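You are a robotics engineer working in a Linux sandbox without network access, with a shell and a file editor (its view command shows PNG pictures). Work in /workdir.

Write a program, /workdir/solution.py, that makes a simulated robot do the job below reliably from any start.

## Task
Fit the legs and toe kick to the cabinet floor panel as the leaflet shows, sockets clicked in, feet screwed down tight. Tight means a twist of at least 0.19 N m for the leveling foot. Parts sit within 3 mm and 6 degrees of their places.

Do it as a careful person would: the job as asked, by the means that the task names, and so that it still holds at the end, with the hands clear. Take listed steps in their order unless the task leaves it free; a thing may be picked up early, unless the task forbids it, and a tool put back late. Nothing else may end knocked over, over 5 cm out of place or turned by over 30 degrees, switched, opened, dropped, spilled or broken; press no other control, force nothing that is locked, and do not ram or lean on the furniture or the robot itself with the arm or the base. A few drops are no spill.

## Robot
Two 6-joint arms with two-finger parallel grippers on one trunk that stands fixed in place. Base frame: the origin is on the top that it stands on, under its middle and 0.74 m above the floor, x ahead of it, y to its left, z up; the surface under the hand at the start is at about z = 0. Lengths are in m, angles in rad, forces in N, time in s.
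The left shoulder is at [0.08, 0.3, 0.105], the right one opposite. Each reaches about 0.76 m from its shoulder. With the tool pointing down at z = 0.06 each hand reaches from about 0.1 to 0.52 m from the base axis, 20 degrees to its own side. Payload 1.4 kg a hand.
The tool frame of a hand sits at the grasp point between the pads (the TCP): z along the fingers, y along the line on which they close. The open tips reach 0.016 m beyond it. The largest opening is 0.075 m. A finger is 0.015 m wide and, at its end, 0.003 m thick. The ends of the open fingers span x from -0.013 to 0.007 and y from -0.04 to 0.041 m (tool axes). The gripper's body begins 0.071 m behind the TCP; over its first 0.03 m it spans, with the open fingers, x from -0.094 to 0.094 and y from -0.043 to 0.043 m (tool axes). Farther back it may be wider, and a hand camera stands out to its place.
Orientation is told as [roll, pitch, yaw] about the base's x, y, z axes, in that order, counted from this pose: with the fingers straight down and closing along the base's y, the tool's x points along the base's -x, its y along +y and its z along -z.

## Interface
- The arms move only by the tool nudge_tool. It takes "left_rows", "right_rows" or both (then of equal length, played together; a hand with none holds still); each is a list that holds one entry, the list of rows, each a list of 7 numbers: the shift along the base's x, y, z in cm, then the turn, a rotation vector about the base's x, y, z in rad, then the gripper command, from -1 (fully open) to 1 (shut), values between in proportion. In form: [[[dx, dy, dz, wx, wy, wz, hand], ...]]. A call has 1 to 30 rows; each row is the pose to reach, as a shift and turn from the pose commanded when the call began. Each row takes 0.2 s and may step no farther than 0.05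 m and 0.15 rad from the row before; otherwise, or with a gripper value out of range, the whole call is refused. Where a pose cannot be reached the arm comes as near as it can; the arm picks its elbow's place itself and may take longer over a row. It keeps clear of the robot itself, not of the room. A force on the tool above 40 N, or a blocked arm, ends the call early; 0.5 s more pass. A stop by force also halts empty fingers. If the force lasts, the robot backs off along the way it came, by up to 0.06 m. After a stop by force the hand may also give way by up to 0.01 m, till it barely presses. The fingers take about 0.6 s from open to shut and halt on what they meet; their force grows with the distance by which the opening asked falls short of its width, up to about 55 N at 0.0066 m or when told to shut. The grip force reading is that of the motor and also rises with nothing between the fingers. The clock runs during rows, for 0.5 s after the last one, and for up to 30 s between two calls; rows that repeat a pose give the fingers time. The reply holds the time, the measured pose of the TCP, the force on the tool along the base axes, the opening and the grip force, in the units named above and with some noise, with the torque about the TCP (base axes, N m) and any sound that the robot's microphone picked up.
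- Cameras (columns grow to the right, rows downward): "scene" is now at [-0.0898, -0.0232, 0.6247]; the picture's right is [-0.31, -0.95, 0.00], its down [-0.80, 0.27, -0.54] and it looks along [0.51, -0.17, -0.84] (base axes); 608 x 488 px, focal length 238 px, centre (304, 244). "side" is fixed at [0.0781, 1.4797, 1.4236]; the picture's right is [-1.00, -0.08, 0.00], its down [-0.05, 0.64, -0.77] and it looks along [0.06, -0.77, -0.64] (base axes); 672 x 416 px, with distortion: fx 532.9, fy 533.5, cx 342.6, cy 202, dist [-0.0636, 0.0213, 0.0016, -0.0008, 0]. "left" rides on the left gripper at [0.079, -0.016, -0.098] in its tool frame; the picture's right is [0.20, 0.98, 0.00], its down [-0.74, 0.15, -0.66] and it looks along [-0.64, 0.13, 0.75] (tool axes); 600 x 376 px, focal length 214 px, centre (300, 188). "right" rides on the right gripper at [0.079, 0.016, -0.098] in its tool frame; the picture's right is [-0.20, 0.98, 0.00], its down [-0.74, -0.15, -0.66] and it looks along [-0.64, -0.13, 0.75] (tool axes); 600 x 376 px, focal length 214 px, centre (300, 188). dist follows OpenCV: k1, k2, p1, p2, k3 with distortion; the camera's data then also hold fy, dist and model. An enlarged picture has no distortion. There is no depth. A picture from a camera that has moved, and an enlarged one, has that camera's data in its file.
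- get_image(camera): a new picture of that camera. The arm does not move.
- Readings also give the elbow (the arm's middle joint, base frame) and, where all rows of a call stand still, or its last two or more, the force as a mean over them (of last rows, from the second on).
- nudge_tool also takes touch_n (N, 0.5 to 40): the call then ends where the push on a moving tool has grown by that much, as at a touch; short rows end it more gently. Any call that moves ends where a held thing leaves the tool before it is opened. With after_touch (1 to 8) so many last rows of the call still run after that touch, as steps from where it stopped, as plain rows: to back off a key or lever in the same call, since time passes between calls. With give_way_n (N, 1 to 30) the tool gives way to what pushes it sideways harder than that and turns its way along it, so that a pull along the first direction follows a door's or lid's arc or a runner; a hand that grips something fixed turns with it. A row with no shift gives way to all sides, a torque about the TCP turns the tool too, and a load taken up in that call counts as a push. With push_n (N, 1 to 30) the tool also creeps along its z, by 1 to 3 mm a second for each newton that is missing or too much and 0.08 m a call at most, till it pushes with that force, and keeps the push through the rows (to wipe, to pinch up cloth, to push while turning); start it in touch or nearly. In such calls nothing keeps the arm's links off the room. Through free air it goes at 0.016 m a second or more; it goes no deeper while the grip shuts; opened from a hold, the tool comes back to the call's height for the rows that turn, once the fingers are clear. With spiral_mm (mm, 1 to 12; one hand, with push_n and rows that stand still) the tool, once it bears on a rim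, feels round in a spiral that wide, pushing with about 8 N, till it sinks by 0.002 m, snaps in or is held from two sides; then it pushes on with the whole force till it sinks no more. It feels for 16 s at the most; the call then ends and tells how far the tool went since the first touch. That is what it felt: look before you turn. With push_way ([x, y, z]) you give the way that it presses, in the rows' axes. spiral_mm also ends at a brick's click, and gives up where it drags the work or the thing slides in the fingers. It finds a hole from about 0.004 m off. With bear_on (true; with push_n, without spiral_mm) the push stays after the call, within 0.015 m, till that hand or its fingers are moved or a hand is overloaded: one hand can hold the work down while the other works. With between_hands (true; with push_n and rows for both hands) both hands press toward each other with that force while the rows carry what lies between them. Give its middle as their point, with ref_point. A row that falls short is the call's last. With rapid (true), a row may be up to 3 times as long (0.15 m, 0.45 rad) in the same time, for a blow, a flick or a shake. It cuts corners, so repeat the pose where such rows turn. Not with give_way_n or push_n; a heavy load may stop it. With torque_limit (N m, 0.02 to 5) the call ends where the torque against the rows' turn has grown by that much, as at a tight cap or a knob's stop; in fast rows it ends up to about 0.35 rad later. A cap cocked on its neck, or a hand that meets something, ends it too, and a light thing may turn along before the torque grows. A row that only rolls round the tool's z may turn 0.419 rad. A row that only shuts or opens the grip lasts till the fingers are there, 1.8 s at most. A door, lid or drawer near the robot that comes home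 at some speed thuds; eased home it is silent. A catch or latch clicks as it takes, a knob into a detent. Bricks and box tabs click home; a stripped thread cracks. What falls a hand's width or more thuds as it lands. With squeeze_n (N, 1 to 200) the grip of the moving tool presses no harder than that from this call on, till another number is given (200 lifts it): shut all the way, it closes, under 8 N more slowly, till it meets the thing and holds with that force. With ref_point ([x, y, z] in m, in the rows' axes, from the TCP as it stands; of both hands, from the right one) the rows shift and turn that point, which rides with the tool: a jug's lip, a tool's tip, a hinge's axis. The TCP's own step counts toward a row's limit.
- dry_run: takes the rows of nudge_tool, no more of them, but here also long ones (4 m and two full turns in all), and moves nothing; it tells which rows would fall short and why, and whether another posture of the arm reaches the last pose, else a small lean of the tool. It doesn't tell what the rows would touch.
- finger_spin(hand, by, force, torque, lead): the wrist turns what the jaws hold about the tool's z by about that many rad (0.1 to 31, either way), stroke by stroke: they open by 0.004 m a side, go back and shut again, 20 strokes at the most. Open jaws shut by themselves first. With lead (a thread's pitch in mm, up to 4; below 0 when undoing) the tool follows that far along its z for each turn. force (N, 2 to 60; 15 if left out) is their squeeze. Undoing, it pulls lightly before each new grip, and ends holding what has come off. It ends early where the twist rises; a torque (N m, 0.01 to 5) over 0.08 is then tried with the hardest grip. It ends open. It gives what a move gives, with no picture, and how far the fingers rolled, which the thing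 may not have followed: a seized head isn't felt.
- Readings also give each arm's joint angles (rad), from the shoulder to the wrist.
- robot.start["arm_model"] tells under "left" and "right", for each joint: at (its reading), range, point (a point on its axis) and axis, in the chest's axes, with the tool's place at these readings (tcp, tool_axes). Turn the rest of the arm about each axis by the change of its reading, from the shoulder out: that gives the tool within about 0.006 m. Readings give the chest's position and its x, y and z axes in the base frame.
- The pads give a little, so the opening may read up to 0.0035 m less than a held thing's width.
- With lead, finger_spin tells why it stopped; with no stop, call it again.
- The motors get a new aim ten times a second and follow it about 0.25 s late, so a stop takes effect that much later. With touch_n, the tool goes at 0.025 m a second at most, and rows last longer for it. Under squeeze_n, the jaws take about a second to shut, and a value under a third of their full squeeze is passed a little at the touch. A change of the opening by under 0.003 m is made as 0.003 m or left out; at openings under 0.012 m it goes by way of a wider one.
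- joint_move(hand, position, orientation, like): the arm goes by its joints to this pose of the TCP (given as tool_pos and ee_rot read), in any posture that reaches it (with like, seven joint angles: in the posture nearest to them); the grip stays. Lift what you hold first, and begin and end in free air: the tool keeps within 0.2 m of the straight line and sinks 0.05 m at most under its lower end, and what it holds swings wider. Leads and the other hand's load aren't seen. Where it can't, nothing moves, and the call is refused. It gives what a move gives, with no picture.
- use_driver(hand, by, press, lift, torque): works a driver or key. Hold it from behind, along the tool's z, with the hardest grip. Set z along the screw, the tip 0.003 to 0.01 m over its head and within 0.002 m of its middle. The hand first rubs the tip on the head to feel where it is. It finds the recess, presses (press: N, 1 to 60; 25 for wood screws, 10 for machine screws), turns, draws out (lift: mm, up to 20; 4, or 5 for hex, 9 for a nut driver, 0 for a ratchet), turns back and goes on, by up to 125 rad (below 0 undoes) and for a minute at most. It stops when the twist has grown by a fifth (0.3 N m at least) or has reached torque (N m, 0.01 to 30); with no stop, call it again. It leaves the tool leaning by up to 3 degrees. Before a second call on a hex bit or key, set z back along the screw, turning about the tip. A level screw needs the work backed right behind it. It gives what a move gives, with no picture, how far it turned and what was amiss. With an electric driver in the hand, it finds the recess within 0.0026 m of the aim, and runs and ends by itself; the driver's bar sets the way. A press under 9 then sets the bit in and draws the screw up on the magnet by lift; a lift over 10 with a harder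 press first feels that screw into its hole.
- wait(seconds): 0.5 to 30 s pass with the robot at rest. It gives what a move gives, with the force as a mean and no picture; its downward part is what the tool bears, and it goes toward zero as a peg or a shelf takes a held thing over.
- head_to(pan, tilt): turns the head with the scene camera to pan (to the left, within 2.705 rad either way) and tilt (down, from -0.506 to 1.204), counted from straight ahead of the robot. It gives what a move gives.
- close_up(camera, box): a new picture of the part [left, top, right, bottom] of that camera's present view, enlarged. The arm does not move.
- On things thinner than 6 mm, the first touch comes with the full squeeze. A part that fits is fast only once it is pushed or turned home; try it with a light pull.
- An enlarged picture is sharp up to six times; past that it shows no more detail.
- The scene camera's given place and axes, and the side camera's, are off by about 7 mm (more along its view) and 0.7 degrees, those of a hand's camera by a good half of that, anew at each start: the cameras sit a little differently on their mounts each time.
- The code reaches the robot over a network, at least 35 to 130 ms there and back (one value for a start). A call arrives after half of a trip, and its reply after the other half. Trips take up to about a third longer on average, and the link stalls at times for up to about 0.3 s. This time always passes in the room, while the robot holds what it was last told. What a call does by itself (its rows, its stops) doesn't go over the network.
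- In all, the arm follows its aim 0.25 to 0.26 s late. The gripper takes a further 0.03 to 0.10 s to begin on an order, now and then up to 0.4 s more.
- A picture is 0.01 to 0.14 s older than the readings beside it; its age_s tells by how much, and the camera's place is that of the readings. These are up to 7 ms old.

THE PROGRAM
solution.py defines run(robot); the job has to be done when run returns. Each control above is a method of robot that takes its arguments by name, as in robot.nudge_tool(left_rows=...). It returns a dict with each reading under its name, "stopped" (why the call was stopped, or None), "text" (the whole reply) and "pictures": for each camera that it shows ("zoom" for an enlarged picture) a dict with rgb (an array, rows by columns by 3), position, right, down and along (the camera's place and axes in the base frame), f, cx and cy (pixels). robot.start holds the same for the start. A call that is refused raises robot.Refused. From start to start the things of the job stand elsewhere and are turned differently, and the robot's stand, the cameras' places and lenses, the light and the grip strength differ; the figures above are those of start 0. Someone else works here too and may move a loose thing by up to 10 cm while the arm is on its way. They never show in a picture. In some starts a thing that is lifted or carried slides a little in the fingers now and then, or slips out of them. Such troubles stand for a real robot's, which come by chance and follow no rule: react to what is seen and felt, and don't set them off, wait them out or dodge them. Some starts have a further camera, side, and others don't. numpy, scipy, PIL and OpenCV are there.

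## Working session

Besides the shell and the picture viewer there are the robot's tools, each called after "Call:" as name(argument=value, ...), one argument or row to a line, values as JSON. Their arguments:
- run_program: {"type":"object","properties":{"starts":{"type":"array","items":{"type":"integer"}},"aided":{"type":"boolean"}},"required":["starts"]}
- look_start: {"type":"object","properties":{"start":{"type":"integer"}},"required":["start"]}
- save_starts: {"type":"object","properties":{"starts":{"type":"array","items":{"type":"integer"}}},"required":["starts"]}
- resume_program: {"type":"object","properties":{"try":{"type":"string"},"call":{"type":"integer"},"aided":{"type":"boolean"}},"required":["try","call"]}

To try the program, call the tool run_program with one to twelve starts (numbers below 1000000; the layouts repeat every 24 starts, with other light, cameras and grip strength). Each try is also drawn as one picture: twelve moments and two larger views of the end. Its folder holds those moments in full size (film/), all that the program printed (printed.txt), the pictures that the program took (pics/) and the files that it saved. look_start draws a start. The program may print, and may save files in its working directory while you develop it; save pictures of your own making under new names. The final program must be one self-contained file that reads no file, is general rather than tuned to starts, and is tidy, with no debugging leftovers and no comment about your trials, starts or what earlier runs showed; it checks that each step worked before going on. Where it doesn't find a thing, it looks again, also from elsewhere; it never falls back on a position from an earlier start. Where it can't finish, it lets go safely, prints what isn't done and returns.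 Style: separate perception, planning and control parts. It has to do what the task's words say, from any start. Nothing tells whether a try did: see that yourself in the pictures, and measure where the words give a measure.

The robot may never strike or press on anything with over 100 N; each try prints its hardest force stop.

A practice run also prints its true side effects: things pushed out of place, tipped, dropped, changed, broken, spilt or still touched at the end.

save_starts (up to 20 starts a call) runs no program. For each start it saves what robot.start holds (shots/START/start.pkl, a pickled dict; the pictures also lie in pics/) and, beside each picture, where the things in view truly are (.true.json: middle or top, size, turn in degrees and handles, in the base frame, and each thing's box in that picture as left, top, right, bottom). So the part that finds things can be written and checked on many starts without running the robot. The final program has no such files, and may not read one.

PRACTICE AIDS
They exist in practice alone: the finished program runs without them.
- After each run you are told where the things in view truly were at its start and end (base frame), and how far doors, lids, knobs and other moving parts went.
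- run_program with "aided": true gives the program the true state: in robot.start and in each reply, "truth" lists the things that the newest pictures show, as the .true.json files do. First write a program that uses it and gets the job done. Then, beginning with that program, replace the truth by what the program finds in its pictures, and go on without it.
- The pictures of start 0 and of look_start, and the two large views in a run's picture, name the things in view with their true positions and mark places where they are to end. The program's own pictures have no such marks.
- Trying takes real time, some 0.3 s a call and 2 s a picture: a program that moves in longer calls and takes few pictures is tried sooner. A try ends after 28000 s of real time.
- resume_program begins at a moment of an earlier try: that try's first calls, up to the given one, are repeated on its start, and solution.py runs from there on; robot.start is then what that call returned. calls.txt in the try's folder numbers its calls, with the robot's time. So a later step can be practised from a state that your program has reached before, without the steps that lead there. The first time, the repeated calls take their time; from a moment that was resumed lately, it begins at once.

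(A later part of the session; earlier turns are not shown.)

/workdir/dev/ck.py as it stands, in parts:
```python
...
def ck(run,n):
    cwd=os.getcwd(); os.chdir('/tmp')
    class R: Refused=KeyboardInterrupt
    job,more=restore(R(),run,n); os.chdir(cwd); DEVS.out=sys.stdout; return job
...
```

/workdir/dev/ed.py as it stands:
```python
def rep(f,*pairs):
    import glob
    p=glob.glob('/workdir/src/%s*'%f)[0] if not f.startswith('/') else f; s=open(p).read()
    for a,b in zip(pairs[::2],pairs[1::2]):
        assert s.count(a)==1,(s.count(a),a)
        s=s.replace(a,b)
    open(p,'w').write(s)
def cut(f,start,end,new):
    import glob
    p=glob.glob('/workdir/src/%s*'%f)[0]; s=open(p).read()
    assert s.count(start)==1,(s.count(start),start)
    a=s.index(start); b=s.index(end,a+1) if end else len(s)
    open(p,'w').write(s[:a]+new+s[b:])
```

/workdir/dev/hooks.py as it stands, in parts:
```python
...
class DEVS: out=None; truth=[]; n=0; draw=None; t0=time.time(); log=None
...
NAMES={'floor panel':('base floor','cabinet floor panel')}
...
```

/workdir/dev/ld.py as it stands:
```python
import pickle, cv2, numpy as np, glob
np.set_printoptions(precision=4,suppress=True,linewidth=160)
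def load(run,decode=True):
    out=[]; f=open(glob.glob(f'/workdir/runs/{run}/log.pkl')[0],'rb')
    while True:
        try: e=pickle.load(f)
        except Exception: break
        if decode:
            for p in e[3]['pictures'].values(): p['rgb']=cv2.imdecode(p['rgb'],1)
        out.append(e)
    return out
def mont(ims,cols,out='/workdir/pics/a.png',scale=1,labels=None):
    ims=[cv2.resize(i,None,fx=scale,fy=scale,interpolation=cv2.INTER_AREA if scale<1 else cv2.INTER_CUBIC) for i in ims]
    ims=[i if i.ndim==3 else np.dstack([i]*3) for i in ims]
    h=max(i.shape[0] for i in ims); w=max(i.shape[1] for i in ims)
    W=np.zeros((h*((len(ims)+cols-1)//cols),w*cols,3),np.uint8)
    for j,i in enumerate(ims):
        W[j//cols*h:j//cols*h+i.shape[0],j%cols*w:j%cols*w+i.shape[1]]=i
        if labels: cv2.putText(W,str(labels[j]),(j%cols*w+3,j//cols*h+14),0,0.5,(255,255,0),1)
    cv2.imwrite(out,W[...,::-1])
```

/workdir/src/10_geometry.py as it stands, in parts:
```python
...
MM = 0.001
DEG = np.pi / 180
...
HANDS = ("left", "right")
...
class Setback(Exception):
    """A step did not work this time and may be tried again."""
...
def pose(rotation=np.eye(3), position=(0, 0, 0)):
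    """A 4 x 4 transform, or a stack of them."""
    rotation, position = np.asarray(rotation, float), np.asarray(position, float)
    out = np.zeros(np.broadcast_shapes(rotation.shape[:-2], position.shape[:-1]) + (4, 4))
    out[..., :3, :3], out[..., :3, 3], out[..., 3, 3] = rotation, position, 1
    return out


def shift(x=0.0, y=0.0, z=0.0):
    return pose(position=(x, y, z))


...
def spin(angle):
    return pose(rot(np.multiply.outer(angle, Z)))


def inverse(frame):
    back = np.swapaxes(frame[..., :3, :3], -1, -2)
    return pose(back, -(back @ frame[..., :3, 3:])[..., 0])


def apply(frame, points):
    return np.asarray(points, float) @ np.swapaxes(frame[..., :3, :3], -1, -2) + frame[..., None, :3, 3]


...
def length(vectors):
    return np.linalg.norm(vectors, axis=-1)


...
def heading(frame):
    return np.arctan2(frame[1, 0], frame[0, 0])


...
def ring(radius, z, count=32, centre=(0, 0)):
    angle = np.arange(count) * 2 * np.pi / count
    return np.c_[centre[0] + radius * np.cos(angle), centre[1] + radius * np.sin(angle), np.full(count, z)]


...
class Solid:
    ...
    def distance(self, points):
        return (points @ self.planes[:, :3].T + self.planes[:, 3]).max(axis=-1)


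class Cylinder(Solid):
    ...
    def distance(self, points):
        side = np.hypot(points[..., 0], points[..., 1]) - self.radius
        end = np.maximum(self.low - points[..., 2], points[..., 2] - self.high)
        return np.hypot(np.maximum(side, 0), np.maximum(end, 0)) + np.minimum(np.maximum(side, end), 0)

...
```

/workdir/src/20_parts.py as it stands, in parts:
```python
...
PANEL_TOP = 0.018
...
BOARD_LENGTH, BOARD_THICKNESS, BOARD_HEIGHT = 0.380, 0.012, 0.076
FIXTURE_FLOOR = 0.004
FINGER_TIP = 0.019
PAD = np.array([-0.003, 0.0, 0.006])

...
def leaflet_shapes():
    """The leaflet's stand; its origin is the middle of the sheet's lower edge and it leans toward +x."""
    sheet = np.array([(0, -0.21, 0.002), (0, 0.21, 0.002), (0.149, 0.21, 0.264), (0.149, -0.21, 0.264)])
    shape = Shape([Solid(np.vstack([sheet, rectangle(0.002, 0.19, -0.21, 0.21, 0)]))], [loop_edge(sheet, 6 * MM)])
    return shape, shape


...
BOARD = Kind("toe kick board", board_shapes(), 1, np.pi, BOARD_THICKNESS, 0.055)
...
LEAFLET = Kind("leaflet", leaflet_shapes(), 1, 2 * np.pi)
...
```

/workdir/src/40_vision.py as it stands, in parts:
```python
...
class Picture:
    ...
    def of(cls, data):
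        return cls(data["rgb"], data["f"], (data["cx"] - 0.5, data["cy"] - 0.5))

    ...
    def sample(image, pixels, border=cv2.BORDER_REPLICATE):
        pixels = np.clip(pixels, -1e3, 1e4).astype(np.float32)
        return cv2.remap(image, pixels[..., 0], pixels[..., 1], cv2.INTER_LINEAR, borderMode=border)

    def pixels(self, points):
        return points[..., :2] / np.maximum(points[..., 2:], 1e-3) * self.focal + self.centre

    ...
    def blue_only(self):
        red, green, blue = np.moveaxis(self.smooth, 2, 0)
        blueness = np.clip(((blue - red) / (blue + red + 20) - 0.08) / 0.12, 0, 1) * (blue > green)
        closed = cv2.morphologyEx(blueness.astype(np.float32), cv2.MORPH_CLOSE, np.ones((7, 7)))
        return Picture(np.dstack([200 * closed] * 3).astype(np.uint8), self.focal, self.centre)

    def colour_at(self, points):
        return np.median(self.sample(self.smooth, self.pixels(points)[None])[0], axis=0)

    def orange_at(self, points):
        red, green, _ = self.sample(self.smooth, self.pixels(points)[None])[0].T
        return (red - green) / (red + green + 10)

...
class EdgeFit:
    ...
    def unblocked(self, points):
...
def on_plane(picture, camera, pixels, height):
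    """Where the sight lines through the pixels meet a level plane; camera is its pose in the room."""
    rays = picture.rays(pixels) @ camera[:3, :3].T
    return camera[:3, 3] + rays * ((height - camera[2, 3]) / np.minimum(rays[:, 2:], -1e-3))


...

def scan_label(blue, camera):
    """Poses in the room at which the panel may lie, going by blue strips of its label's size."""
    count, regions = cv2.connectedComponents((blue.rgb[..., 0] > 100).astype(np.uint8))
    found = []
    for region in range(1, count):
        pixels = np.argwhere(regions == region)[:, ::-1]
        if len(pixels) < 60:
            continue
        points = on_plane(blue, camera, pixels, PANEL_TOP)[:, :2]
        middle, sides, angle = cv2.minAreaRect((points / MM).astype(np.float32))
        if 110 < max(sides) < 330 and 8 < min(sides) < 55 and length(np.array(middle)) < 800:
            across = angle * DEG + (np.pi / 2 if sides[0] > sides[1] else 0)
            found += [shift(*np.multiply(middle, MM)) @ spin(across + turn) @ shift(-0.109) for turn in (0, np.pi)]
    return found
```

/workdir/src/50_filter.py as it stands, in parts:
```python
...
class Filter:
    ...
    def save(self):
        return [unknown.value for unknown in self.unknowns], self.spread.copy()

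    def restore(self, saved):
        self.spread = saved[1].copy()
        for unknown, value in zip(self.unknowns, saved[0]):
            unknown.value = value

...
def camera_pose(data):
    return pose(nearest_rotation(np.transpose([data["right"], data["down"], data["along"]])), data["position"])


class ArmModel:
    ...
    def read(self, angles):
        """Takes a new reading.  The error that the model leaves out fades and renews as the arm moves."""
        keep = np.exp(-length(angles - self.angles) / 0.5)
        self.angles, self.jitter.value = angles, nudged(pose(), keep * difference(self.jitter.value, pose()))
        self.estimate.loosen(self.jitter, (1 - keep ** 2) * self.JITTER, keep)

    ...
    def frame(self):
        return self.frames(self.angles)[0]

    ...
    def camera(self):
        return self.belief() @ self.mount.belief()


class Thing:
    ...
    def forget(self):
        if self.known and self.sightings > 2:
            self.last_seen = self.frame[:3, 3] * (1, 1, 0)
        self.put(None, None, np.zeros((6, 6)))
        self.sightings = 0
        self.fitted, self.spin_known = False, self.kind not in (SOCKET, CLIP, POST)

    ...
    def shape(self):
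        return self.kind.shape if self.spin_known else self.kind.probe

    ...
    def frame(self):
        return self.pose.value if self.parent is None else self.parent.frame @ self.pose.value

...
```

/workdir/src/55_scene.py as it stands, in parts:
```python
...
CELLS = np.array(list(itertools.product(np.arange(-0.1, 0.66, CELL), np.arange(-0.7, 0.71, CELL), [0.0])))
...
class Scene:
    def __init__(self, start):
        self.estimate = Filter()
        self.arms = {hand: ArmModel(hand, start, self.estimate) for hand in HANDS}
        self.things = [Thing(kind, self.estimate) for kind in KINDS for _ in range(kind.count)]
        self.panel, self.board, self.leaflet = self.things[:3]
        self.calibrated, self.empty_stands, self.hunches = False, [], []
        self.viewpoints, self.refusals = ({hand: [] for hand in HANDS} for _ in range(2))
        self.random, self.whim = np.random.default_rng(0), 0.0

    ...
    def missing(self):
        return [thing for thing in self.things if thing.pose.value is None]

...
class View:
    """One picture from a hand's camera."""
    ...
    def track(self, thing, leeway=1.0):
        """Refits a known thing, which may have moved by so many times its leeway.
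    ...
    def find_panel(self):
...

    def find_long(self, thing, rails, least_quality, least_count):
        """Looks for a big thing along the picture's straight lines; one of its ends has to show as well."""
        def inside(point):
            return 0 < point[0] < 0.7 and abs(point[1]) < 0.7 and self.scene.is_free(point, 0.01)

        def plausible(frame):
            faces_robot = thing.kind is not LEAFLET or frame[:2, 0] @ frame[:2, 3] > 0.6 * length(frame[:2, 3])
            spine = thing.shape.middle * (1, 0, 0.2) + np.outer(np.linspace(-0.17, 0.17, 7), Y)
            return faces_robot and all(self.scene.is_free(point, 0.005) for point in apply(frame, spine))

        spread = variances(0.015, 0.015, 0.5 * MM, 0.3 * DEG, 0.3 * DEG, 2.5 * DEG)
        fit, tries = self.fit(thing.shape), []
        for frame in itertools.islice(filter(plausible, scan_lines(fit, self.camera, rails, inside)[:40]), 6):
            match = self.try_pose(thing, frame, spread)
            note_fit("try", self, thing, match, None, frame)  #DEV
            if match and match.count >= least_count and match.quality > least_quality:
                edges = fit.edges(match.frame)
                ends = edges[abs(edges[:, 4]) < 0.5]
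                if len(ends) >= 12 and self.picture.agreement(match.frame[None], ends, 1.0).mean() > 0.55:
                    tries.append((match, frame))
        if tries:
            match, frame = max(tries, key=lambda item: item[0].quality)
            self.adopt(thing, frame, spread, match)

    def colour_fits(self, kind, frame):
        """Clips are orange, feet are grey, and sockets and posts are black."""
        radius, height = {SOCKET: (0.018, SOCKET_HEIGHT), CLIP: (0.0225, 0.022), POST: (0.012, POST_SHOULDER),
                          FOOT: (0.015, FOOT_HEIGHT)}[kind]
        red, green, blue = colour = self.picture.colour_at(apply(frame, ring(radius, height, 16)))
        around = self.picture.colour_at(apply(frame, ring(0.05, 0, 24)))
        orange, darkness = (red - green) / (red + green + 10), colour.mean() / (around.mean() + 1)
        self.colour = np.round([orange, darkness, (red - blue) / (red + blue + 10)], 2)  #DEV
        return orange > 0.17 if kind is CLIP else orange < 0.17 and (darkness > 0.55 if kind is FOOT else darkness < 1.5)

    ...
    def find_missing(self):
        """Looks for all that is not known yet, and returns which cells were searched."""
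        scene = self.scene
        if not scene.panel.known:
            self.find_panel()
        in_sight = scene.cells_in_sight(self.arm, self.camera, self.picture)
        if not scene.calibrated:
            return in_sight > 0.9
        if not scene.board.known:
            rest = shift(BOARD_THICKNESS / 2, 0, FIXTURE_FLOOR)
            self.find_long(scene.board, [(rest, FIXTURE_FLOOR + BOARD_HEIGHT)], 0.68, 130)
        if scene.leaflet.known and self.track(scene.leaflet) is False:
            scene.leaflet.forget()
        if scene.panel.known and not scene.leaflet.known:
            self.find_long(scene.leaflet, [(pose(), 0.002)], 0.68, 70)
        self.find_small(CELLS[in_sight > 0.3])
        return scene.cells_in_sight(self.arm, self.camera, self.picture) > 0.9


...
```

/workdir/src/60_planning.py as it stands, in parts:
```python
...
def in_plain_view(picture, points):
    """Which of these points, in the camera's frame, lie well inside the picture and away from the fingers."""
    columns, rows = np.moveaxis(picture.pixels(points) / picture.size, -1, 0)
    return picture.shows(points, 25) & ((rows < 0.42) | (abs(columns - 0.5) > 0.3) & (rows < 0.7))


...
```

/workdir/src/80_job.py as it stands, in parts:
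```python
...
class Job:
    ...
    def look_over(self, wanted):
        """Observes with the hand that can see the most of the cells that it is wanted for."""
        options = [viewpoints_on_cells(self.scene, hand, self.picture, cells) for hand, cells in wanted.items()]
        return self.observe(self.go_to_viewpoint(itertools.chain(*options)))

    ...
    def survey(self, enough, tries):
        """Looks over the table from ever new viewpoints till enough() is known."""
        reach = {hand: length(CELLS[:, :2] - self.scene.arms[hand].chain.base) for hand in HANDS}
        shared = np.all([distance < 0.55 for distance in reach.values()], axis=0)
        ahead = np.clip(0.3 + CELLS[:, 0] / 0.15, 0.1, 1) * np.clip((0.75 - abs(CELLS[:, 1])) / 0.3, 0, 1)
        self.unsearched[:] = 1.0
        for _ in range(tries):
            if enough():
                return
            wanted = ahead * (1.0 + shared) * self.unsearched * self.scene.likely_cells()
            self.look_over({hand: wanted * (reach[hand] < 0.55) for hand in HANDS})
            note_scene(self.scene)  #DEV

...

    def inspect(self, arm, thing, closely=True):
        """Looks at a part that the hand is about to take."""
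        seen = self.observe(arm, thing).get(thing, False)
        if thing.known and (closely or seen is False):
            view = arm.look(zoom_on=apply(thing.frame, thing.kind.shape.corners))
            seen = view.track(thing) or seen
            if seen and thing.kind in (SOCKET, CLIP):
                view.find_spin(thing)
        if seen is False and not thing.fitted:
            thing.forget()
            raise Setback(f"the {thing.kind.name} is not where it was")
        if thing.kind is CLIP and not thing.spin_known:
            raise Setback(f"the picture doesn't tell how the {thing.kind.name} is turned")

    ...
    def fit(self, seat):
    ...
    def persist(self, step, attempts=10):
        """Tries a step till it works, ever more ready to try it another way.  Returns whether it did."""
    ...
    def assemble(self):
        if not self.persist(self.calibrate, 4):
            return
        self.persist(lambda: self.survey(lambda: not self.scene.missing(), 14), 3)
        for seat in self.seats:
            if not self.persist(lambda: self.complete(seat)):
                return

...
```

View /workdir/pics/a.png

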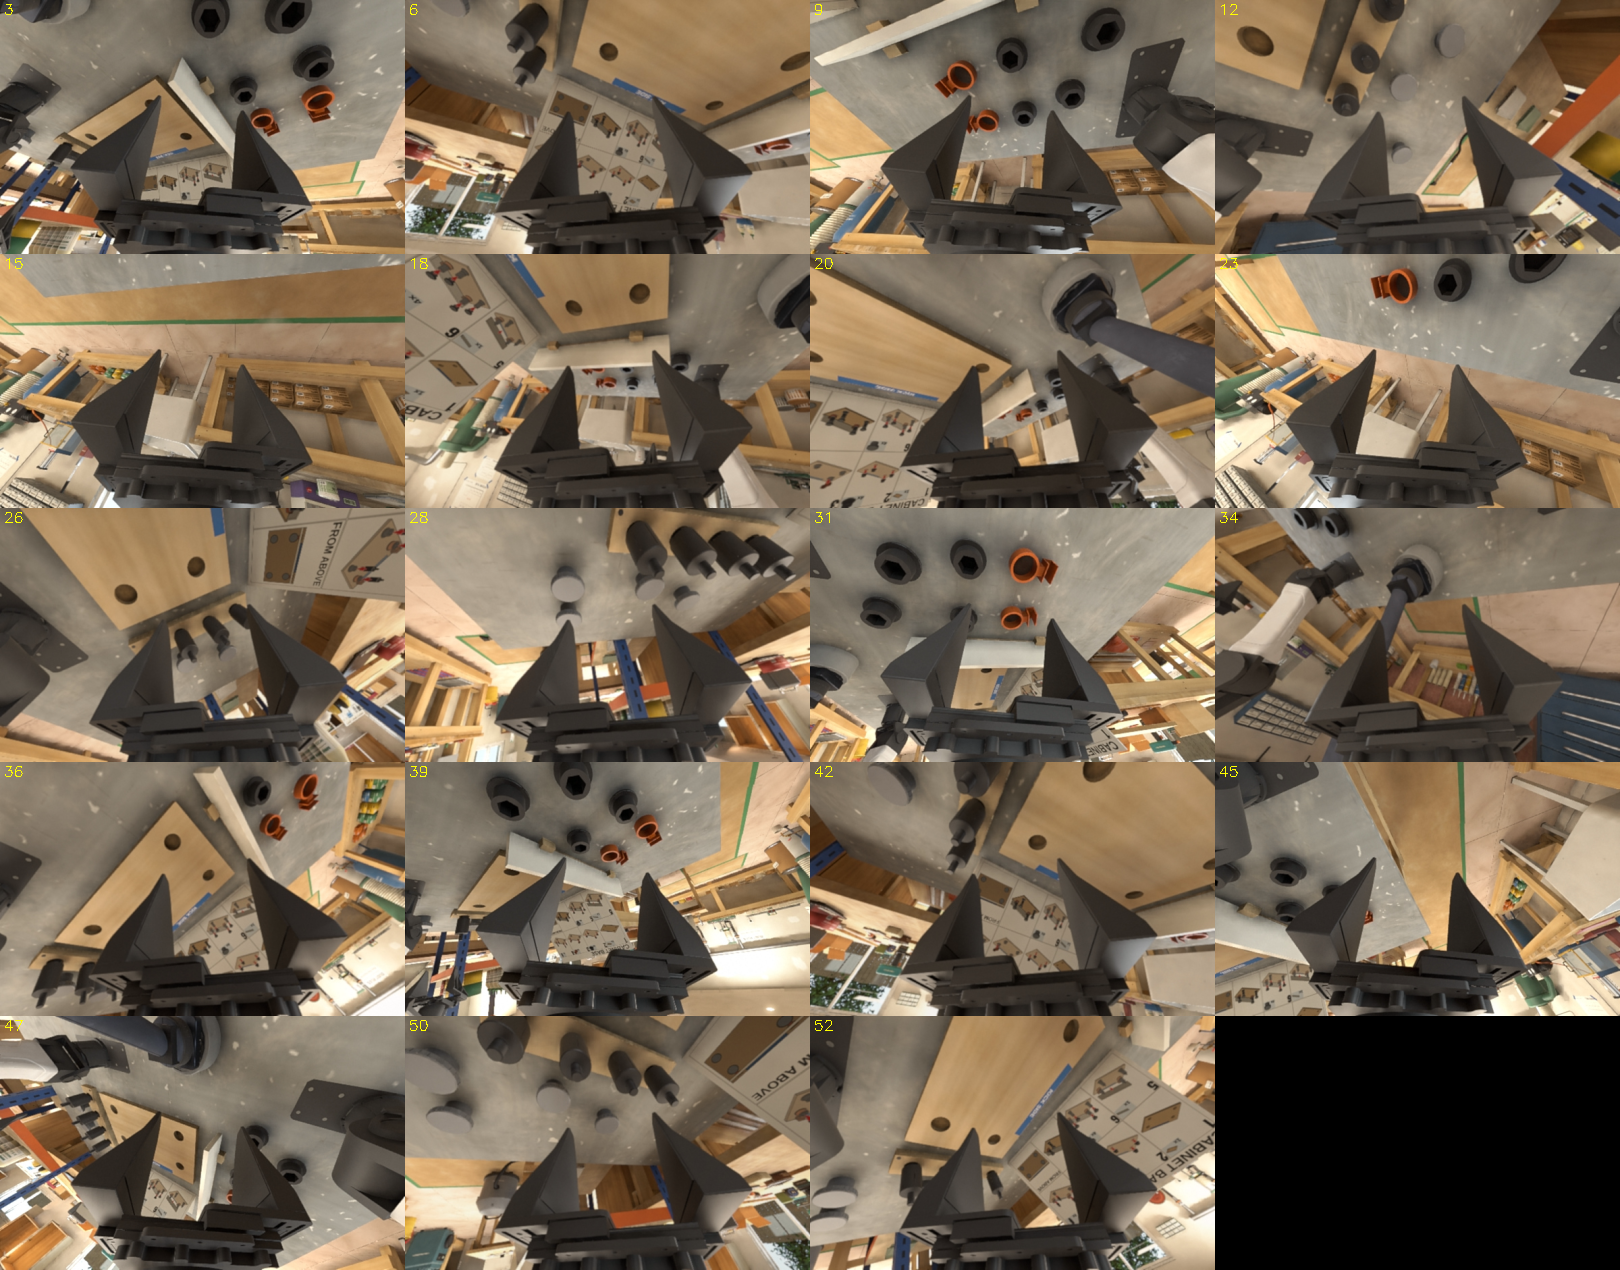

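```bash
cd /workdir/dev; cat > t4.py <<'E'
from ck import *
import glob
for d in sorted(glob.glob('/workdir/runs/036_start*')):
    run=d.split('/')[-1]; L=load(run,False); st=L[0][3]
    for p in st['pictures'].values(): p['rgb']=cv2.imdecode(p['rgb'],1)
    pan=next(t for e in L for t in (e[3].get('truth') or []) if t['name'] in NAMES['floor panel'])
    P=shift(*pan['centre'][:2]); out=[]
    for e in L[:100]:
        if e[1]!='get_image': continue
        hand=e[2]['camera']; data=dict(e[3]['pictures'][hand]); data['rgb']=cv2.imdecode(data['rgb'],1); pic=Picture.of(data); cam=camera_pose(data)
        pts=apply(inverse(cam)@P,np.array([(0.109,y,.018) for y in np.linspace(-.09,.09,19)]))
        if not in_plain_view(pic,pts).mean()>.7 or length(pts).mean()>.4: continue
        px=pic.pixels(pts); lo=np.maximum(px.min(0)-25,0).astype(int); hi=(px.max(0)+25).astype(int)
        r,g,b=np.moveaxis(pic.smooth[lo[1]:hi[1],lo[0]:hi[0]],2,0); bl=(b-r)/(b+r+20)
        k=bl>np.percentile(bl,97)
        fing=np.median(pic.smooth[330:360,220:380].reshape(-1,3),axis=0)
        out.append('%s%d %.2f %s f%s n%d'%(hand[0],e[0],np.median(bl[k]),np.round([r[k].mean(),g[k].mean(),b[k].mean()]).astype(int).tolist(),fing.astype(int).tolist(),len(scan_label(pic.blue_only(),cam))))
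    print(run[4:],' | '.join(out[:4]))
E
python t4.py
```

```text
start24 r30 0.29 [99, 143, 190] f[50, 44, 39] n2 | r70 0.31 [91, 133, 176] f[53, 47, 40] n0
start25 r80 0.30 [55, 82, 111] f[46, 40, 34] n2
start26 r6 0.32 [68, 104, 143] f[29, 26, 21] n0 | r56 0.33 [69, 105, 144] f[58, 58, 55] n0 | r78 0.32 [72, 108, 148] f[28, 26, 22] n0
start27 r20 0.35 [66, 103, 149] f[48, 45, 43] n2 | r68 0.35 [64, 100, 146] f[59, 57, 57] n2
start30 r16 0.34 [67, 105, 147] f[74, 73, 71] n2 | r46 0.34 [71, 111, 153] f[29, 26, 21] n2
start32 r18 0.25 [72, 93, 121] f[37, 33, 30] n0 | r28 0.31 [64, 92, 127] f[48, 44, 42] n0
start33 r52 0.34 [61, 97, 134] f[21, 18, 14] n2 | r66 0.34 [64, 101, 141] f[24, 21, 16] n2
start35 l16 0.29 [61, 85, 114] f[27, 24, 23] n0 | r29 0.26 [69, 95, 124] f[35, 29, 25] n0
start37 r9 0.28 [55, 79, 106] f[57, 52, 46] n0 | r21 0.30 [47, 72, 98] f[76, 67, 52] n2 | r29 0.29 [56, 83, 111] f[45, 41, 34] n2
start39 r22 0.28 [76, 110, 144] f[51, 44, 35] n2 | r34 0.27 [84, 119, 152] f[46, 39, 30] n0
start40 
start46 r16 0.34 [63, 97, 140] f[62, 60, 59] n2
```

```bash
cd /workdir/dev; cat > t4.py <<'E'
from ck import *
ims=[];lab=[]
for run,ns in (('036_start25',(6,20,52)),('036_start26',(6,56,78)),('036_start32',(18,28)),('036_start37',(9,)),('036_start35',(16,29)),('036_start39',(34,))):
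    L=load(run,False)
    for e in L[:100]:
        if e[0] not in ns: continue
        hand=e[2]['camera']; data=dict(e[3]['pictures'][hand]); data['rgb']=cv2.imdecode(data['rgb'],1); pic=Picture.of(data); cam=camera_pose(data)
        blue=pic.blue_only(); count,regions=cv2.connectedComponents((blue.rgb[...,0]>100).astype(np.uint8)); o=[]
        for r in range(1,count):
            px=np.argwhere(regions==r)[:,::-1]
            if len(px)<60: continue
            m,s,a=cv2.minAreaRect((on_plane(blue,cam,px,PANEL_TOP)[:,:2]/MM).astype(np.float32))
            if length(np.array(m))<800: o.append((len(px),np.round(m).tolist(),np.round(s).tolist()))
        print(run,e[0],o)
        im=pic.rgb.copy(); im[blue.rgb[...,0]>100]=(255,0,255); ims.append(im); lab.append(run[9:]+':%d'%e[0])
mont(ims,4,scale=.67,labels=lab)
E
python t4.py
```

```text
036_start25 6 [(286, [380.0, -243.0], [14.0, 54.0]), (173, [372.0, -114.0], [13.0, 50.0])]
036_start25 20 [(262, [429.0, -250.0], [14.0, 60.0]), (92, [409.0, -115.0], [10.0, 50.0])]
036_start25 52 [(269, [375.0, -100.0], [13.0, 52.0]), (167, [385.0, -230.0], [12.0, 53.0])]
036_start26 6 [(667, [364.0, -286.0], [19.0, 91.0]), (78, [362.0, -227.0], [17.0, 21.0]), (349, [362.0, -171.0], [18.0, 77.0])]
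036_start26 56 [(586, [369.0, -151.0], [18.0, 69.0]), (292, [372.0, -293.0], [18.0, 63.0])]
036_start26 78 [(356, [375.0, -295.0], [63.0, 19.0]), (210, [379.0, -149.0], [60.0, 19.0])]
036_start32 18 [(164, [417.0, -233.0], [58.0, 16.0]), (76, [426.0, -102.0], [34.0, 14.0])]
036_start32 28 [(539, [423.0, -102.0], [62.0, 17.0]), (264, [417.0, -240.0], [57.0, 16.0])]
036_start37 9 [(190, [366.0, -142.0], [59.0, 17.0]), (249, [367.0, -289.0], [61.0, 16.0])]
036_start35 16 [(735, [390.0, 107.0], [17.0, 45.0]), (250, [382.0, -6.0], [49.0, 12.0])]
036_start35 29 [(452, [421.0, -21.0], [61.0, 17.0]), (126, [431.0, 128.0], [58.0, 15.0])]
036_start39 34 [(209, [402.0, -99.0], [14.0, 56.0]), (242, [403.0, -234.0], [15.0, 57.0])]
```

View /workdir/pics/a.png

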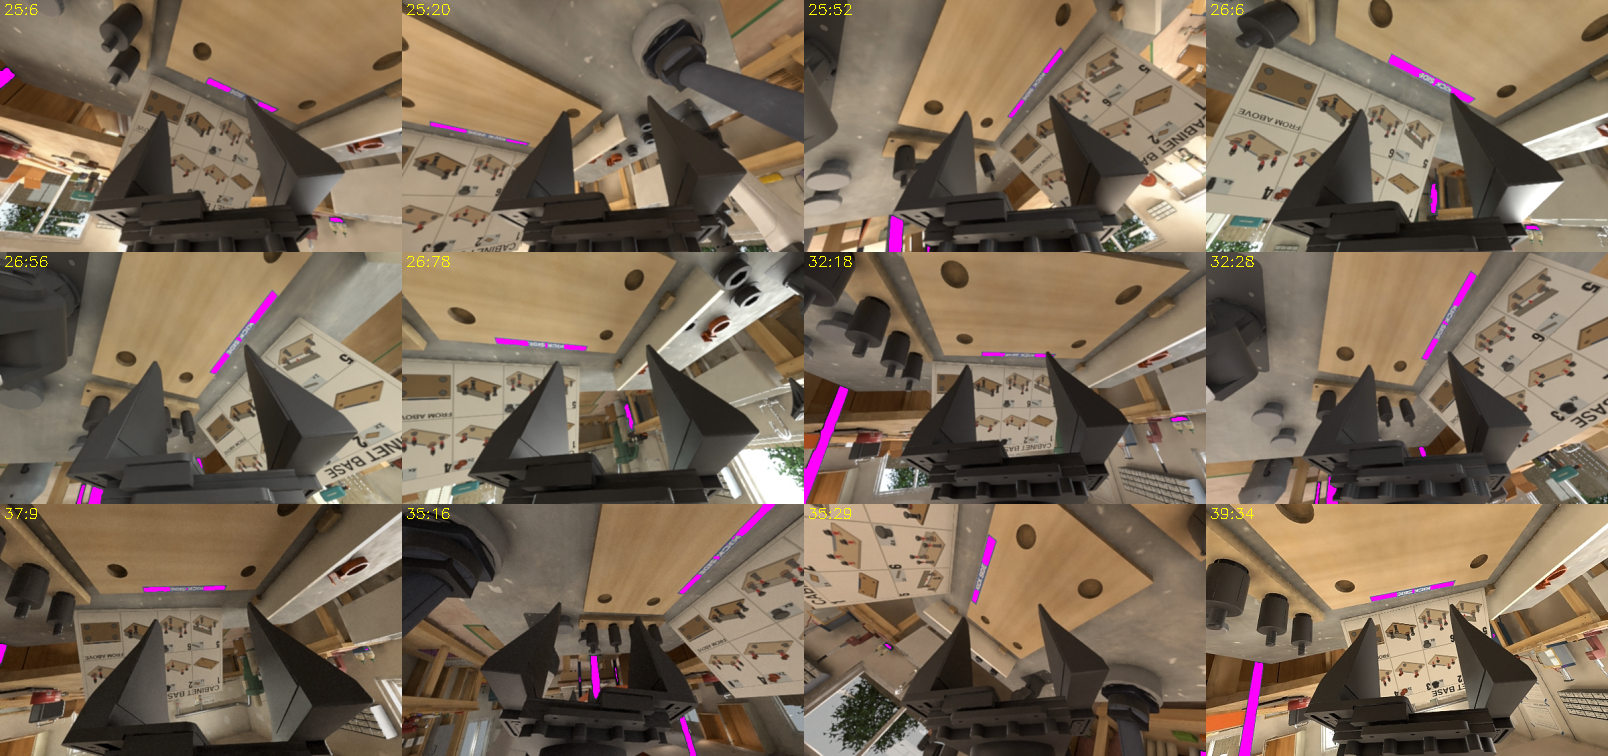

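```bash
cd /workdir/dev; python - <<'E'
from ed import *
cut('40','def scan_label(',None,'''def scan_label(blue, camera):
    """Poses in the room at which the panel may lie, going by its blue label, which the lettering may cut in two."""
    count, regions = cv2.connectedComponents((blue.rgb[..., 0] > 100).astype(np.uint8))
    pieces = [on_plane(blue, camera, np.argwhere(regions == region)[:, ::-1], PANEL_TOP) for region in range(1, count)]
    pieces = [piece[:, :2] for piece in pieces if len(piece) > 40 and length(piece).max() < 0.8]
    found = []
    for pair in itertools.combinations_with_replacement(pieces, 2):
        middle, sides, angle = cv2.minAreaRect((np.vstack(pair) / MM).astype(np.float32))
        if 130 < max(sides) < 300 and 8 < min(sides) < 50:
            across = angle * DEG + (np.pi / 2 if sides[0] > sides[1] else 0)
            found += [shift(*np.multiply(middle, MM)) @ spin(across + turn) @ shift(-0.109) for turn in (0, np.pi)]
    return found
''')
E
cat > t4.py <<'E'
from ck import *
import glob
DEVS.out=open('/tmp/o.txt','w')
for d in sorted(glob.glob('/workdir/runs/036_start*')):
    run=d.split('/')[-1]; L=load(run,False); st=L[0][3]
    for p in st['pictures'].values(): p['rgb']=cv2.imdecode(p['rgb'],1)
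    pan=next(t for e in L for t in (e[3].get('truth') or []) if t['name'] in NAMES['floor panel']); out=[]
    class R: start=st
    job=Job(R); sc=job.scene; saved=sc.estimate.save()
    for e in L[:45]:
        if e[1]!='get_image': continue
        hand=e[2]['camera']; data=dict(e[3]['pictures'][hand]); data['rgb']=cv2.imdecode(data['rgb'],1)
        sc.panel.forget(); sc.estimate.restore(saved); v=View(sc,hand,data); v.find_panel()
        out.append('%d:%d/%d'%(e[0],length(sc.panel.frame[:2,3]-pan['centre'][:2])*1e3,heading(sc.panel.frame)/DEG) if sc.panel.known else '.')
    print(run[4:],' '.join(out),flush=True)
E
python t4.py
```

```text
start24 . . . . . 16:13/-1 . . . . 30:14/-1 33:22/-1 36:9/0 39:32/1 42:12/-1
start25 . 6:3/3 . . . . 20:23/2 . . . . . . . .
start26 . 6:0/0 . . . . 20:6/0 . . . . 34:5/0 . . .
start27 . 6:9/-2 . . . . 20:10/-2 23:10/0 26:11/-2 29:7/1 . 35:12/1 38:8/-1 . 42:12/-3
start30 . . . . . 16:12/0 19:5/-1 22:13/0 25:2/-1 28:10/0 31:6/-1 . 36:22/0 . . .
start32 . 6:11/-1 . 12:0/-1 . 18:6/-1 . 24:5/-1 . 28:5/-2 30:12/-2 . . . . 42:0/-1
start33 3:8/2 6:9/0 9:0/1 12:11/1 15:6/1 18:8/1 21:2/1 . 27:1/2 . . . 36:8/0 . .
start35 3:41/-1 . 8:4/-2 . . 16:13/0 18:4/-1 20:8/-1 . 26:9/-1 29:5/-2 . 35:9/-3 . . . 44:1/-2
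start37 3:10/0 6:7/-2 9:4/0 12:18/-3 15:4/0 18:10/-4 21:0/0 . . 29:1/0 . . . . . .
start39 . . . . . . . 22:3/0 . 28:6/0 . 34:4/0 . 40:3/0 42:12/1
start40 . . 8:13/-1 . . . 21:23/0 24:22/-1 27:17/0 29:27/0 . . . . .
start46 . . . . . 16:7/0 . 22:11/0 25:13/2 28:6/0 . 34:16/0 . . 41:38/6 44:3/0
```

```bash
cd /workdir; for s in 24 26 27 33 40; do echo == $s; grep "FOUND leaflet\|track leaflet" runs/036_start$s/out.txt | head -22 | sed 's/ [0-9]*s\] */ /;s/leaflet//' | cut -c1-70 | paste - - ; done
```

```text
== 24
[60 FOUND  q 0.84 n 75 s 0.2 d 0.43 [485 -79   0] True 	[62 track  q 0.98 n 39 s 0.6 d 0.45 [486 -70   0] True 
[66 track  q 0.72 n 33 s 5.6 d 0.58 [485 -62   0] True 	[68 track  q 0.27 n 36 s 21.9 d 0.60 [508 -77   5] False 
[70 FOUND  q 0.78 n 120 s 2.5 d 0.39 [ 492 -174    1] True 	[88 track  q 0.89 n 57 s 8.2 d 0.36 [ 503 -179    0] True 
[93 track  q 0.91 n 59 s 1.1 d 0.34 [ 494 -178    0] True 	[99 track  q 0.93 n 61 s 15.3 d 0.35 [ 505 -178    1] True 
[104 track  q 0.92 n 60 s 3.1 d 0.35 [ 502 -178    0] True 	[113 track  q 0.91 n 56 s 4.1 d 0.34 [ 492 -179    0] True 
[116 track  q 0.92 n 59 s 3.2 d 0.34 [ 493 -179    0] True 	[119 track  q 0.89 n 58 s 1.6 d 0.34 [ 493 -178    0] True 
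[129 track  q 0.91 n 81 s 2.8 d 0.35 [ 492 -178    0] True 	[146 track  q 0.90 n 56 s 1.3 d 0.29 [ 494 -178    0] True 
[151 track  q 0.89 n 61 s 0.3 d 0.28 [ 495 -179    0] True 	[162 track  q 0.86 n 68 s 0.5 d 0.29 [ 495 -179    0] True 
[169 track  q 0.77 n 31 s 3.6 d 0.60 [ 497 -179    0] True 	
== 26
[102 FOUND  q 0.88 n 97 s 2.3 d 0.53 [ 707 -497   -1] True 	[104 track  q 0.26 n 78 s 20.7 d 0.57 [ 683 -542    0] False 
[106 FOUND  q 0.77 n 161 s 9.8 d 0.33 [ 458 -320    2] True 	[108 track  q 0.86 n 123 s 5.7 d 0.43 [ 461 -316    1] True 
[116 track  q 0.86 n 23 s 0.9 d 0.54 [ 459 -316    0] True 	
== 27
[42 FOUND  q 0.74 n 173 s 11.0 d 0.44 [ 487 -159   -1] True 	[48 track  q 0.81 n 52 s 1.8 d 0.56 [ 479 -163    0] True 
[59 track  q 0.59 n 63 s 3.0 d 0.63 [ 484 -165    0] True 	[61 track  q 0.71 n 75 s 14.3 d 0.55 [ 482 -160    2] True 
[63 track  q 0.36 n 46 s 5.5 d 0.72 [ 482 -168    1] False 	[68 FOUND  q 0.88 n 131 s 7.8 d 0.40 [ 479 -164    2] True 
[87 track  q 0.88 n 86 s 5.4 d 0.34 [ 485 -172    1] True 	[92 track  q 0.87 n 84 s 5.0 d 0.33 [ 485 -172    1] True 
[103 track  q 0.89 n 93 s 2.2 d 0.33 [ 485 -172    1] True 	[114 track  q 0.90 n 56 s 0.9 d 0.29 [ 485 -169    0] True 
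[119 track  q 0.87 n 55 s 1.3 d 0.28 [ 486 -169    0] True 	[130 track  q 0.91 n 64 s 1.2 d 0.29 [ 485 -168    0] True 
[134 track  q 0.39 n 51 s 0.8 d 0.51 [ 484 -168    0] False 	[159 FOUND  q 0.83 n 81 s 0.2 d 0.43 [ 489 -174    0] True 
[394 track  q 0.65 n 43 s 7.1 d 0.54 [ 486 -161    0] True 	[400 track  q 0.75 n 87 s 7.9 d 0.36 [ 480 -162    0] True 
[402 track  q 0.85 n 86 s 1.7 d 0.46 [ 482 -164    1] True 	[409 track  q 0.40 n 65 s 1.4 d 0.63 [ 483 -169    0] False 
[414 FOUND  q 0.73 n 171 s 11.2 d 0.42 [ 484 -170    0] True 	[419 track  q 0.80 n 95 s 11.5 d 0.60 [ 484 -166    2] True 
[422 track  q 0.91 n 42 s 1.6 d 0.51 [ 485 -169    0] True 	[425 track  q 0.43 n 58 s 18.1 d 0.70 [ 497 -178    2] False 
== 33
[24 FOUND  q 0.68 n 89 s 0.7 d 0.60 [683  18  -2] True 	[27 track  q 0.66 n 36 s 12.3 d 0.64 [679  41   4] True 
[29 track  q 0.52 n 46 s 12.7 d 0.79 [674  41   5] True 	[34 track  q 0.73 n 42 s 9.6 d 0.66 [684  14   1] True 
== 40
[29 FOUND  q 0.81 n 71 s 0.3 d 0.46 [ 442 -356    0] True 	[32 track  q 0.81 n 36 s 1.5 d 0.74 [ 446 -361    0] True 
[37 track  q 0.87 n 77 s 1.0 d 0.46 [ 445 -355    0] True 	[39 track  q 0.82 n 44 s 6.6 d 0.45 [ 447 -357    1] True 
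[129 track  q 0.82 n 41 s 1.5 d 0.71 [ 448 -357    1] True 	[163 track  q 0.84 n 98 s 4.0 d 0.61 [ 442 -354    2] True 
[440 track  q 0.78 n 91 s 4.8 d 0.40 [ 443 -360    1] True 	[445 track  q 0.76 n 78 s 6.4 d 0.39 [ 442 -362    1] True 
[454 track  q 0.80 n 83 s 2.5 d 0.40 [ 442 -360    1] True 	[533 track  q 0.78 n 90 s 2.7 d 0.37 [ 443 -357    0] True 
```

```bash
cd /workdir/dev; python - <<'E'
from ed import *
rep('55','''        fit, tries = self.fit(thing.shape), []
''','''        fit, tries, looks_right = self.fit(thing.shape), [], self.is_paper if thing.kind is LEAFLET else bool
''','''            if match and match.count >= least_count and match.quality > least_quality:
''','''            if match and match.count >= least_count and match.quality > 0.68 and looks_right(match):
''','''                    tries.append((match, frame))
        if tries:
''','''                    tries.append((match, frame))
                elif thing.kind is BOARD:
                    self.scene.glimpse = self.camera @ match.frame
        if tries:
''','''    def find_long(self, thing, rails, least_quality, least_count):
        """Looks for a big thing along the picture's straight lines; one of its ends has to show as well."""
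''','''    def is_paper(self, match):
        """Whether a near and mostly colourless sheet shows where the leaflet was matched."""
        across, up = np.meshgrid(np.linspace(-0.19, 0.19, 14), np.linspace(0.06, 0.9, 10))
        points = apply(match.frame, np.outer(across, Y) + np.outer(up, SHEET_RISE))
        points = points[self.fit(LEAFLET.shape).unblocked(points)]
        if len(points) < 20 or length(match.frame[:3, 3]) > 0.5:
            return False
        colours = self.picture.colours_at(points)
        self.paper = len(points), np.mean(np.ptp(colours, axis=1) < 0.3 * (colours.max(axis=1) + 10))  #DEV
        return np.mean(np.ptp(colours, axis=1) < 0.3 * (colours.max(axis=1) + 10)) > 0.65

    def find_long(self, thing, rails, least_count):
        """Looks for a big thing along the picture's straight lines; unless an end shows, it is only a glimpse."""
''','[(rest, FIXTURE_FLOOR + BOARD_HEIGHT)], 0.68, 130)','[(rest, FIXTURE_FLOOR + BOARD_HEIGHT)], 130)','[(pose(), 0.002)], 0.68, 70)','[(pose(), 0.002)], 70)',
'''        if scene.leaflet.known and self.track(scene.leaflet) is False:
''','''        near = scene.leaflet.known and length(scene.leaflet.frame[:3, 3] - self.camera[:3, 3]) < 0.48
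        if near and self.track(scene.leaflet) is False and scene.leaflet.sightings < 3:
''','''self.calibrated, self.empty_stands, self.hunches = False, [], []''','''self.calibrated, self.empty_stands, self.hunches, self.glimpse = False, [], [], None''',
'''colour = self.picture.colour_at(apply(frame, ring(radius, height, 16)))
        around = self.picture.colour_at(apply(frame, ring(0.05, 0, 24)))''','''colour = np.median(self.picture.colours_at(apply(frame, ring(radius, height, 16))), axis=0)
        around = np.median(self.picture.colours_at(apply(frame, ring(0.05, 0, 24))), axis=0)''')
rep('40','''    def colour_at(self, points):
        return np.median(self.sample(self.smooth, self.pixels(points)[None])[0], axis=0)
''','''    def colours_at(self, points):
        return self.sample(self.smooth, self.pixels(points)[None])[0]
''','red, green, _ = self.sample(self.smooth, self.pixels(points)[None])[0].T','red, green, _ = self.colours_at(points).T')
rep('20','''    sheet = np.array([(0, -0.21, 0.002), (0, 0.21, 0.002), (0.149, 0.21, 0.264), (0.149, -0.21, 0.264)])
''','''    sheet = 0.002 * Z + np.outer([-0.21, 0.21, 0.21, -0.21], Y) + np.outer([0, 0, 1, 1], SHEET_RISE)
''','FIXTURE_FLOOR = 0.004\n','FIXTURE_FLOOR = 0.004\nSHEET_RISE = np.array([0.149, 0.0, 0.262])\n')
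rep('80','''            self.look_over({hand: wanted * (reach[hand] < 0.55) for hand in HANDS})
''','''            glimpse, self.scene.glimpse = self.scene.glimpse, None
            if glimpse is not None and not self.scene.board.known:
                wanted = wanted + 8.0 * (BOARD.shape.distance(apply(inverse(glimpse), CELLS)) < 0.05)
            self.look_over({hand: wanted * (reach[hand] < 0.6) for hand in HANDS})
''','''        self.persist(lambda: self.survey(lambda: not self.scene.missing(), 14), 3)
''','''        self.persist(self.take_stock, 4)
''','''    def inspect(self, arm, thing, closely=True):
''','''    def take_stock(self):
        """Finds everything before a hand goes low, since what isn't known can't be kept clear of."""
        self.survey(lambda: not self.scene.missing(), 14)
        if self.scene.missing():
            raise Setback(f"the {self.scene.missing()[0].kind.name} can't be found")

    def inspect(self, arm, thing, closely=True):
''')
E
cat > t4.py <<'E'
from ck import *
import glob,re
for d in sorted(glob.glob('/workdir/runs/036_start*')):
    run=d.split('/')[-1]; L=load(run,False)
    ns=sorted(int(re.findall(r'ck_(\d+)',f)[0]) for f in glob.glob(d+'/ck_*.pkl')); txt=open(d+'/out.txt').read()
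    n0=int(re.findall(r'\[(\d+) \d+s\] calibrated \[True',txt)[0]); n1=int(re.findall(r'\[(\d+) \d+s\] CARRY',txt)[0])
    job=ck(run,n1); DEVS.out=open('/tmp/o.txt','w'); sc=job.scene; sc.glimpse=None; saved=sc.estimate.save(); out=[]
    tr=[t for e in L for t in (e[3].get('truth') or []) if 'leaflet' in t['name']]; DEVS.truth=tr[:1]
    T=np.array(tr[0]['centre']) if tr else np.zeros(3)
    for e in L[:n1]:
        if e[1]!='get_image': continue
        hand=e[2]['camera']; data=dict(e[3]['pictures'][hand]); data['rgb']=cv2.imdecode(data['rgb'],1)
        sc.estimate.restore(saved); sc.leaflet.forget(); v=View(sc,hand,data); v.find_long(sc.leaflet,[(pose(),0.002)],70)
        if sc.leaflet.known: out.append('%d:%s/%.2f'%(e[0],np.round(1e3*(apply(sc.leaflet.frame,SHEET_RISE/2)[0]-T)[:2]).astype(int).tolist(),v.paper[1]))
        elif hasattr(v,'paper'): out.append('(%d,%.2f)'%v.paper)
        else: out.append('.')
    print(run[4:],' '.join(out),flush=True)
E
python t4.py
```

```text
start24 . . . . . 16:[-8, -5]/0.80 . . . . 30:[-15, 17]/0.80 . . . 42:[-15, 16]/0.81 . 48:[-11, 9]/0.79 . . . . 60:[-31, 113]/0.87 62:[-5, 12]/0.73 . . .
start25 . 6:[-14, 10]/0.77 . . . 18:[-14, 7]/0.83 . . . . . . . . . . . . 52:[-14, 1]/0.76 . . (82,0.13) . . . . . . . 80:[-11, 10]/0.76 . . . . . 98:[-12, -2]/0.77 . . . . .
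start26 (23,0.35) 6:[-22, 11]/0.87 . . (90,0.27) . . (99,0.36) 26:[-24, 3]/0.87 . 32:[-29, -102]/0.86 . . . 42:[-22, 11]/0.89 . . . (80,0.28) 56:[-24, 4]/0.80 (72,0.17) . . . . . . 78:[-23, 5]/0.82 . . . 90:[-23, 10]/0.93 . . . . . . 106:[-25, 5]/0.88 108:[-24, 10]/0.84 . .Traceback (most recent call last):
  File "/workdir/dev/t4.py", line 7, in <module>
    job=ck(run,n1); DEVS.out=open('/tmp/o.txt','w'); sc=job.scene; sc.glimpse=None; saved=sc.estimate.save(); out=[]
  File "/workdir/dev/ck.py", line 8, in ck
    job,more=restore(R(),run,n); os.chdir(cwd); DEVS.out=sys.stdout; return job
             ~~~~~~~^^^^^^^^^^^
  File "<string>", line 2422, in restore
FileNotFoundError: [Errno 2] No such file or directory: '/workdir/runs/036_start27/ck_74.pkl'
```

```bash
cd /workdir/dev; python - <<'E'
from ed import *
cut('55','    def is_paper(','    def find_long(','''    def is_sheet(self, match):
        """Whether the leaflet's match is near, lies on colourless paper, and has something else beyond an end."""
        def colours(across, heights):
            points = apply(match.frame, (np.multiply.outer(across, Y)[:, None] + np.outer(heights, SHEET_RISE)).reshape(-1, 3))
            return self.picture.colours_at(points), self.fit(LEAFLET.shape).unblocked(points)

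        sheet, shown = colours(np.linspace(-0.19, 0.19, 14), np.linspace(0.06, 0.9, 10))
        if shown.sum() < 20 or length(match.frame[:3, 3]) > 0.5:
            return False
        paper = np.mean(np.ptp(sheet[shown], axis=1) < 0.3 * (sheet[shown].max(axis=1) + 10))
        (inside, shown), (beyond, too) = (colours(np.array([-y, y]), np.linspace(0, 1, 40)) for y in (0.203, 0.217))
        steps = (length(inside - beyond) / length(inside + beyond + 10))[shown & too]
        self.paper = len(steps), paper, np.median(steps) if len(steps) else 0  #DEV
        return paper > 0.65 and len(steps) > 5 and np.median(steps) > 0.08

''')
rep('55','self.is_paper','self.is_sheet')
E
sed -i 's/job=ck(run,n1)/job=ck(run,max(n for n in ns if n<=n1))/; s|/%.2f.%(e\[0\]|/%.2f'"'"'%(e[0]|; s/v.paper\[1\]))/v.paper[2]))/; s/(%d,%.2f)/(%d,%.2f,%.2f)/' t4.py; python t4.py
```

```text
start24 . . . . . (41,0.80,0.02) . . . . 30:[-15, 17]/0.09 . . . (59,0.81,0.05) . 48:[-8, -9]/0.10 . . . . (35,0.87,0.01) (34,0.73,0.05) . . .
start25 . 6:[-14, 10]/0.09 . . . 18:[-14, 7]/0.10 . . . . . . . . . . . . (51,0.76,0.06) . . (7,0.13,0.01) . . . . . . . (34,0.76,0.08) . . . . . (31,0.77,0.02) . . . . .
start26 (13,0.35,0.01) (49,0.87,0.05) . . (30,0.27,0.11) . . (9,0.36,0.01) 26:[-24, 3]/0.32 . (29,0.86,0.01) . . . (42,0.89,0.04) . . . (0,0.28,0.00) 56:[-24, 4]/0.05 (18,0.17,0.03) . . . . . . 78:[-23, 5]/0.27 . . . (42,0.93,0.02) . . . . . . 106:[-25, 5]/0.25 (44,0.84,0.04) . .
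start27 . (29,0.91,0.07) . . . . (33,0.88,0.01) . 26:[-21, 7]/0.15 . . . 38:[-29, 7]/0.18 . (63,0.89,0.04) . . . (2,0.04,0.02) . . . . (27,0.91,0.07) 68:[-21, 4]/0.21 . .
start30 . . . (11,0.08,0.01) . (24,0.88,0.01) . (72,0.88,0.06) . (55,0.88,0.07) . . . . . (0,0.24,0.00) 46:[-6, 6]/0.01 . .
start32 . 6:[-25, 10]/0.11 . 12:[-38, 18]/0.10 . 18:[-47, 22]/0.18 21:[-82, 67]/0.12 (48,0.84,0.05) . 28:[-29, 9]/0.10 (0,0.85,0.00) . . . .
start33 3:[-21, -3]/0.04 . 9:[-24, 1]/0.17 . . . 21:[-37, -7]/0.36 . 27:[-27, 0]/0.21 . . . .
start35 3:[-18, 0]/0.08 . . . . 16:[-22, -9]/0.32 . 20:[-23, -6]/0.16 . . 29:[-18, 0]/0.23 . 35:[-20, -4]/0.15 . . .
start37 . . 9:[-22, 4]/0.13 . . . 21:[-27, 2]/0.31 . . . . . . . . . . . . .
start39 . . (1,0.78,0.09) . . . . 22:[-19, 12]/0.11 . 28:[-14, 10]/0.09 31:[-14, -17]/0.15 34:[-18, 10]/0.11 . 40:[-23, 5]/0.18 42:[-19, 6]/0.09 . . .
start40 . . 8:[-38, -12]/0.22 . 15:[-30, -15]/0.09 . . . . (36,0.88,0.04) . . 37:[-36, -8]/0.22
start46 . . (13,0.91,0.01) . . . . . . . . . . . . (52,0.86,0.06) . . . .
```

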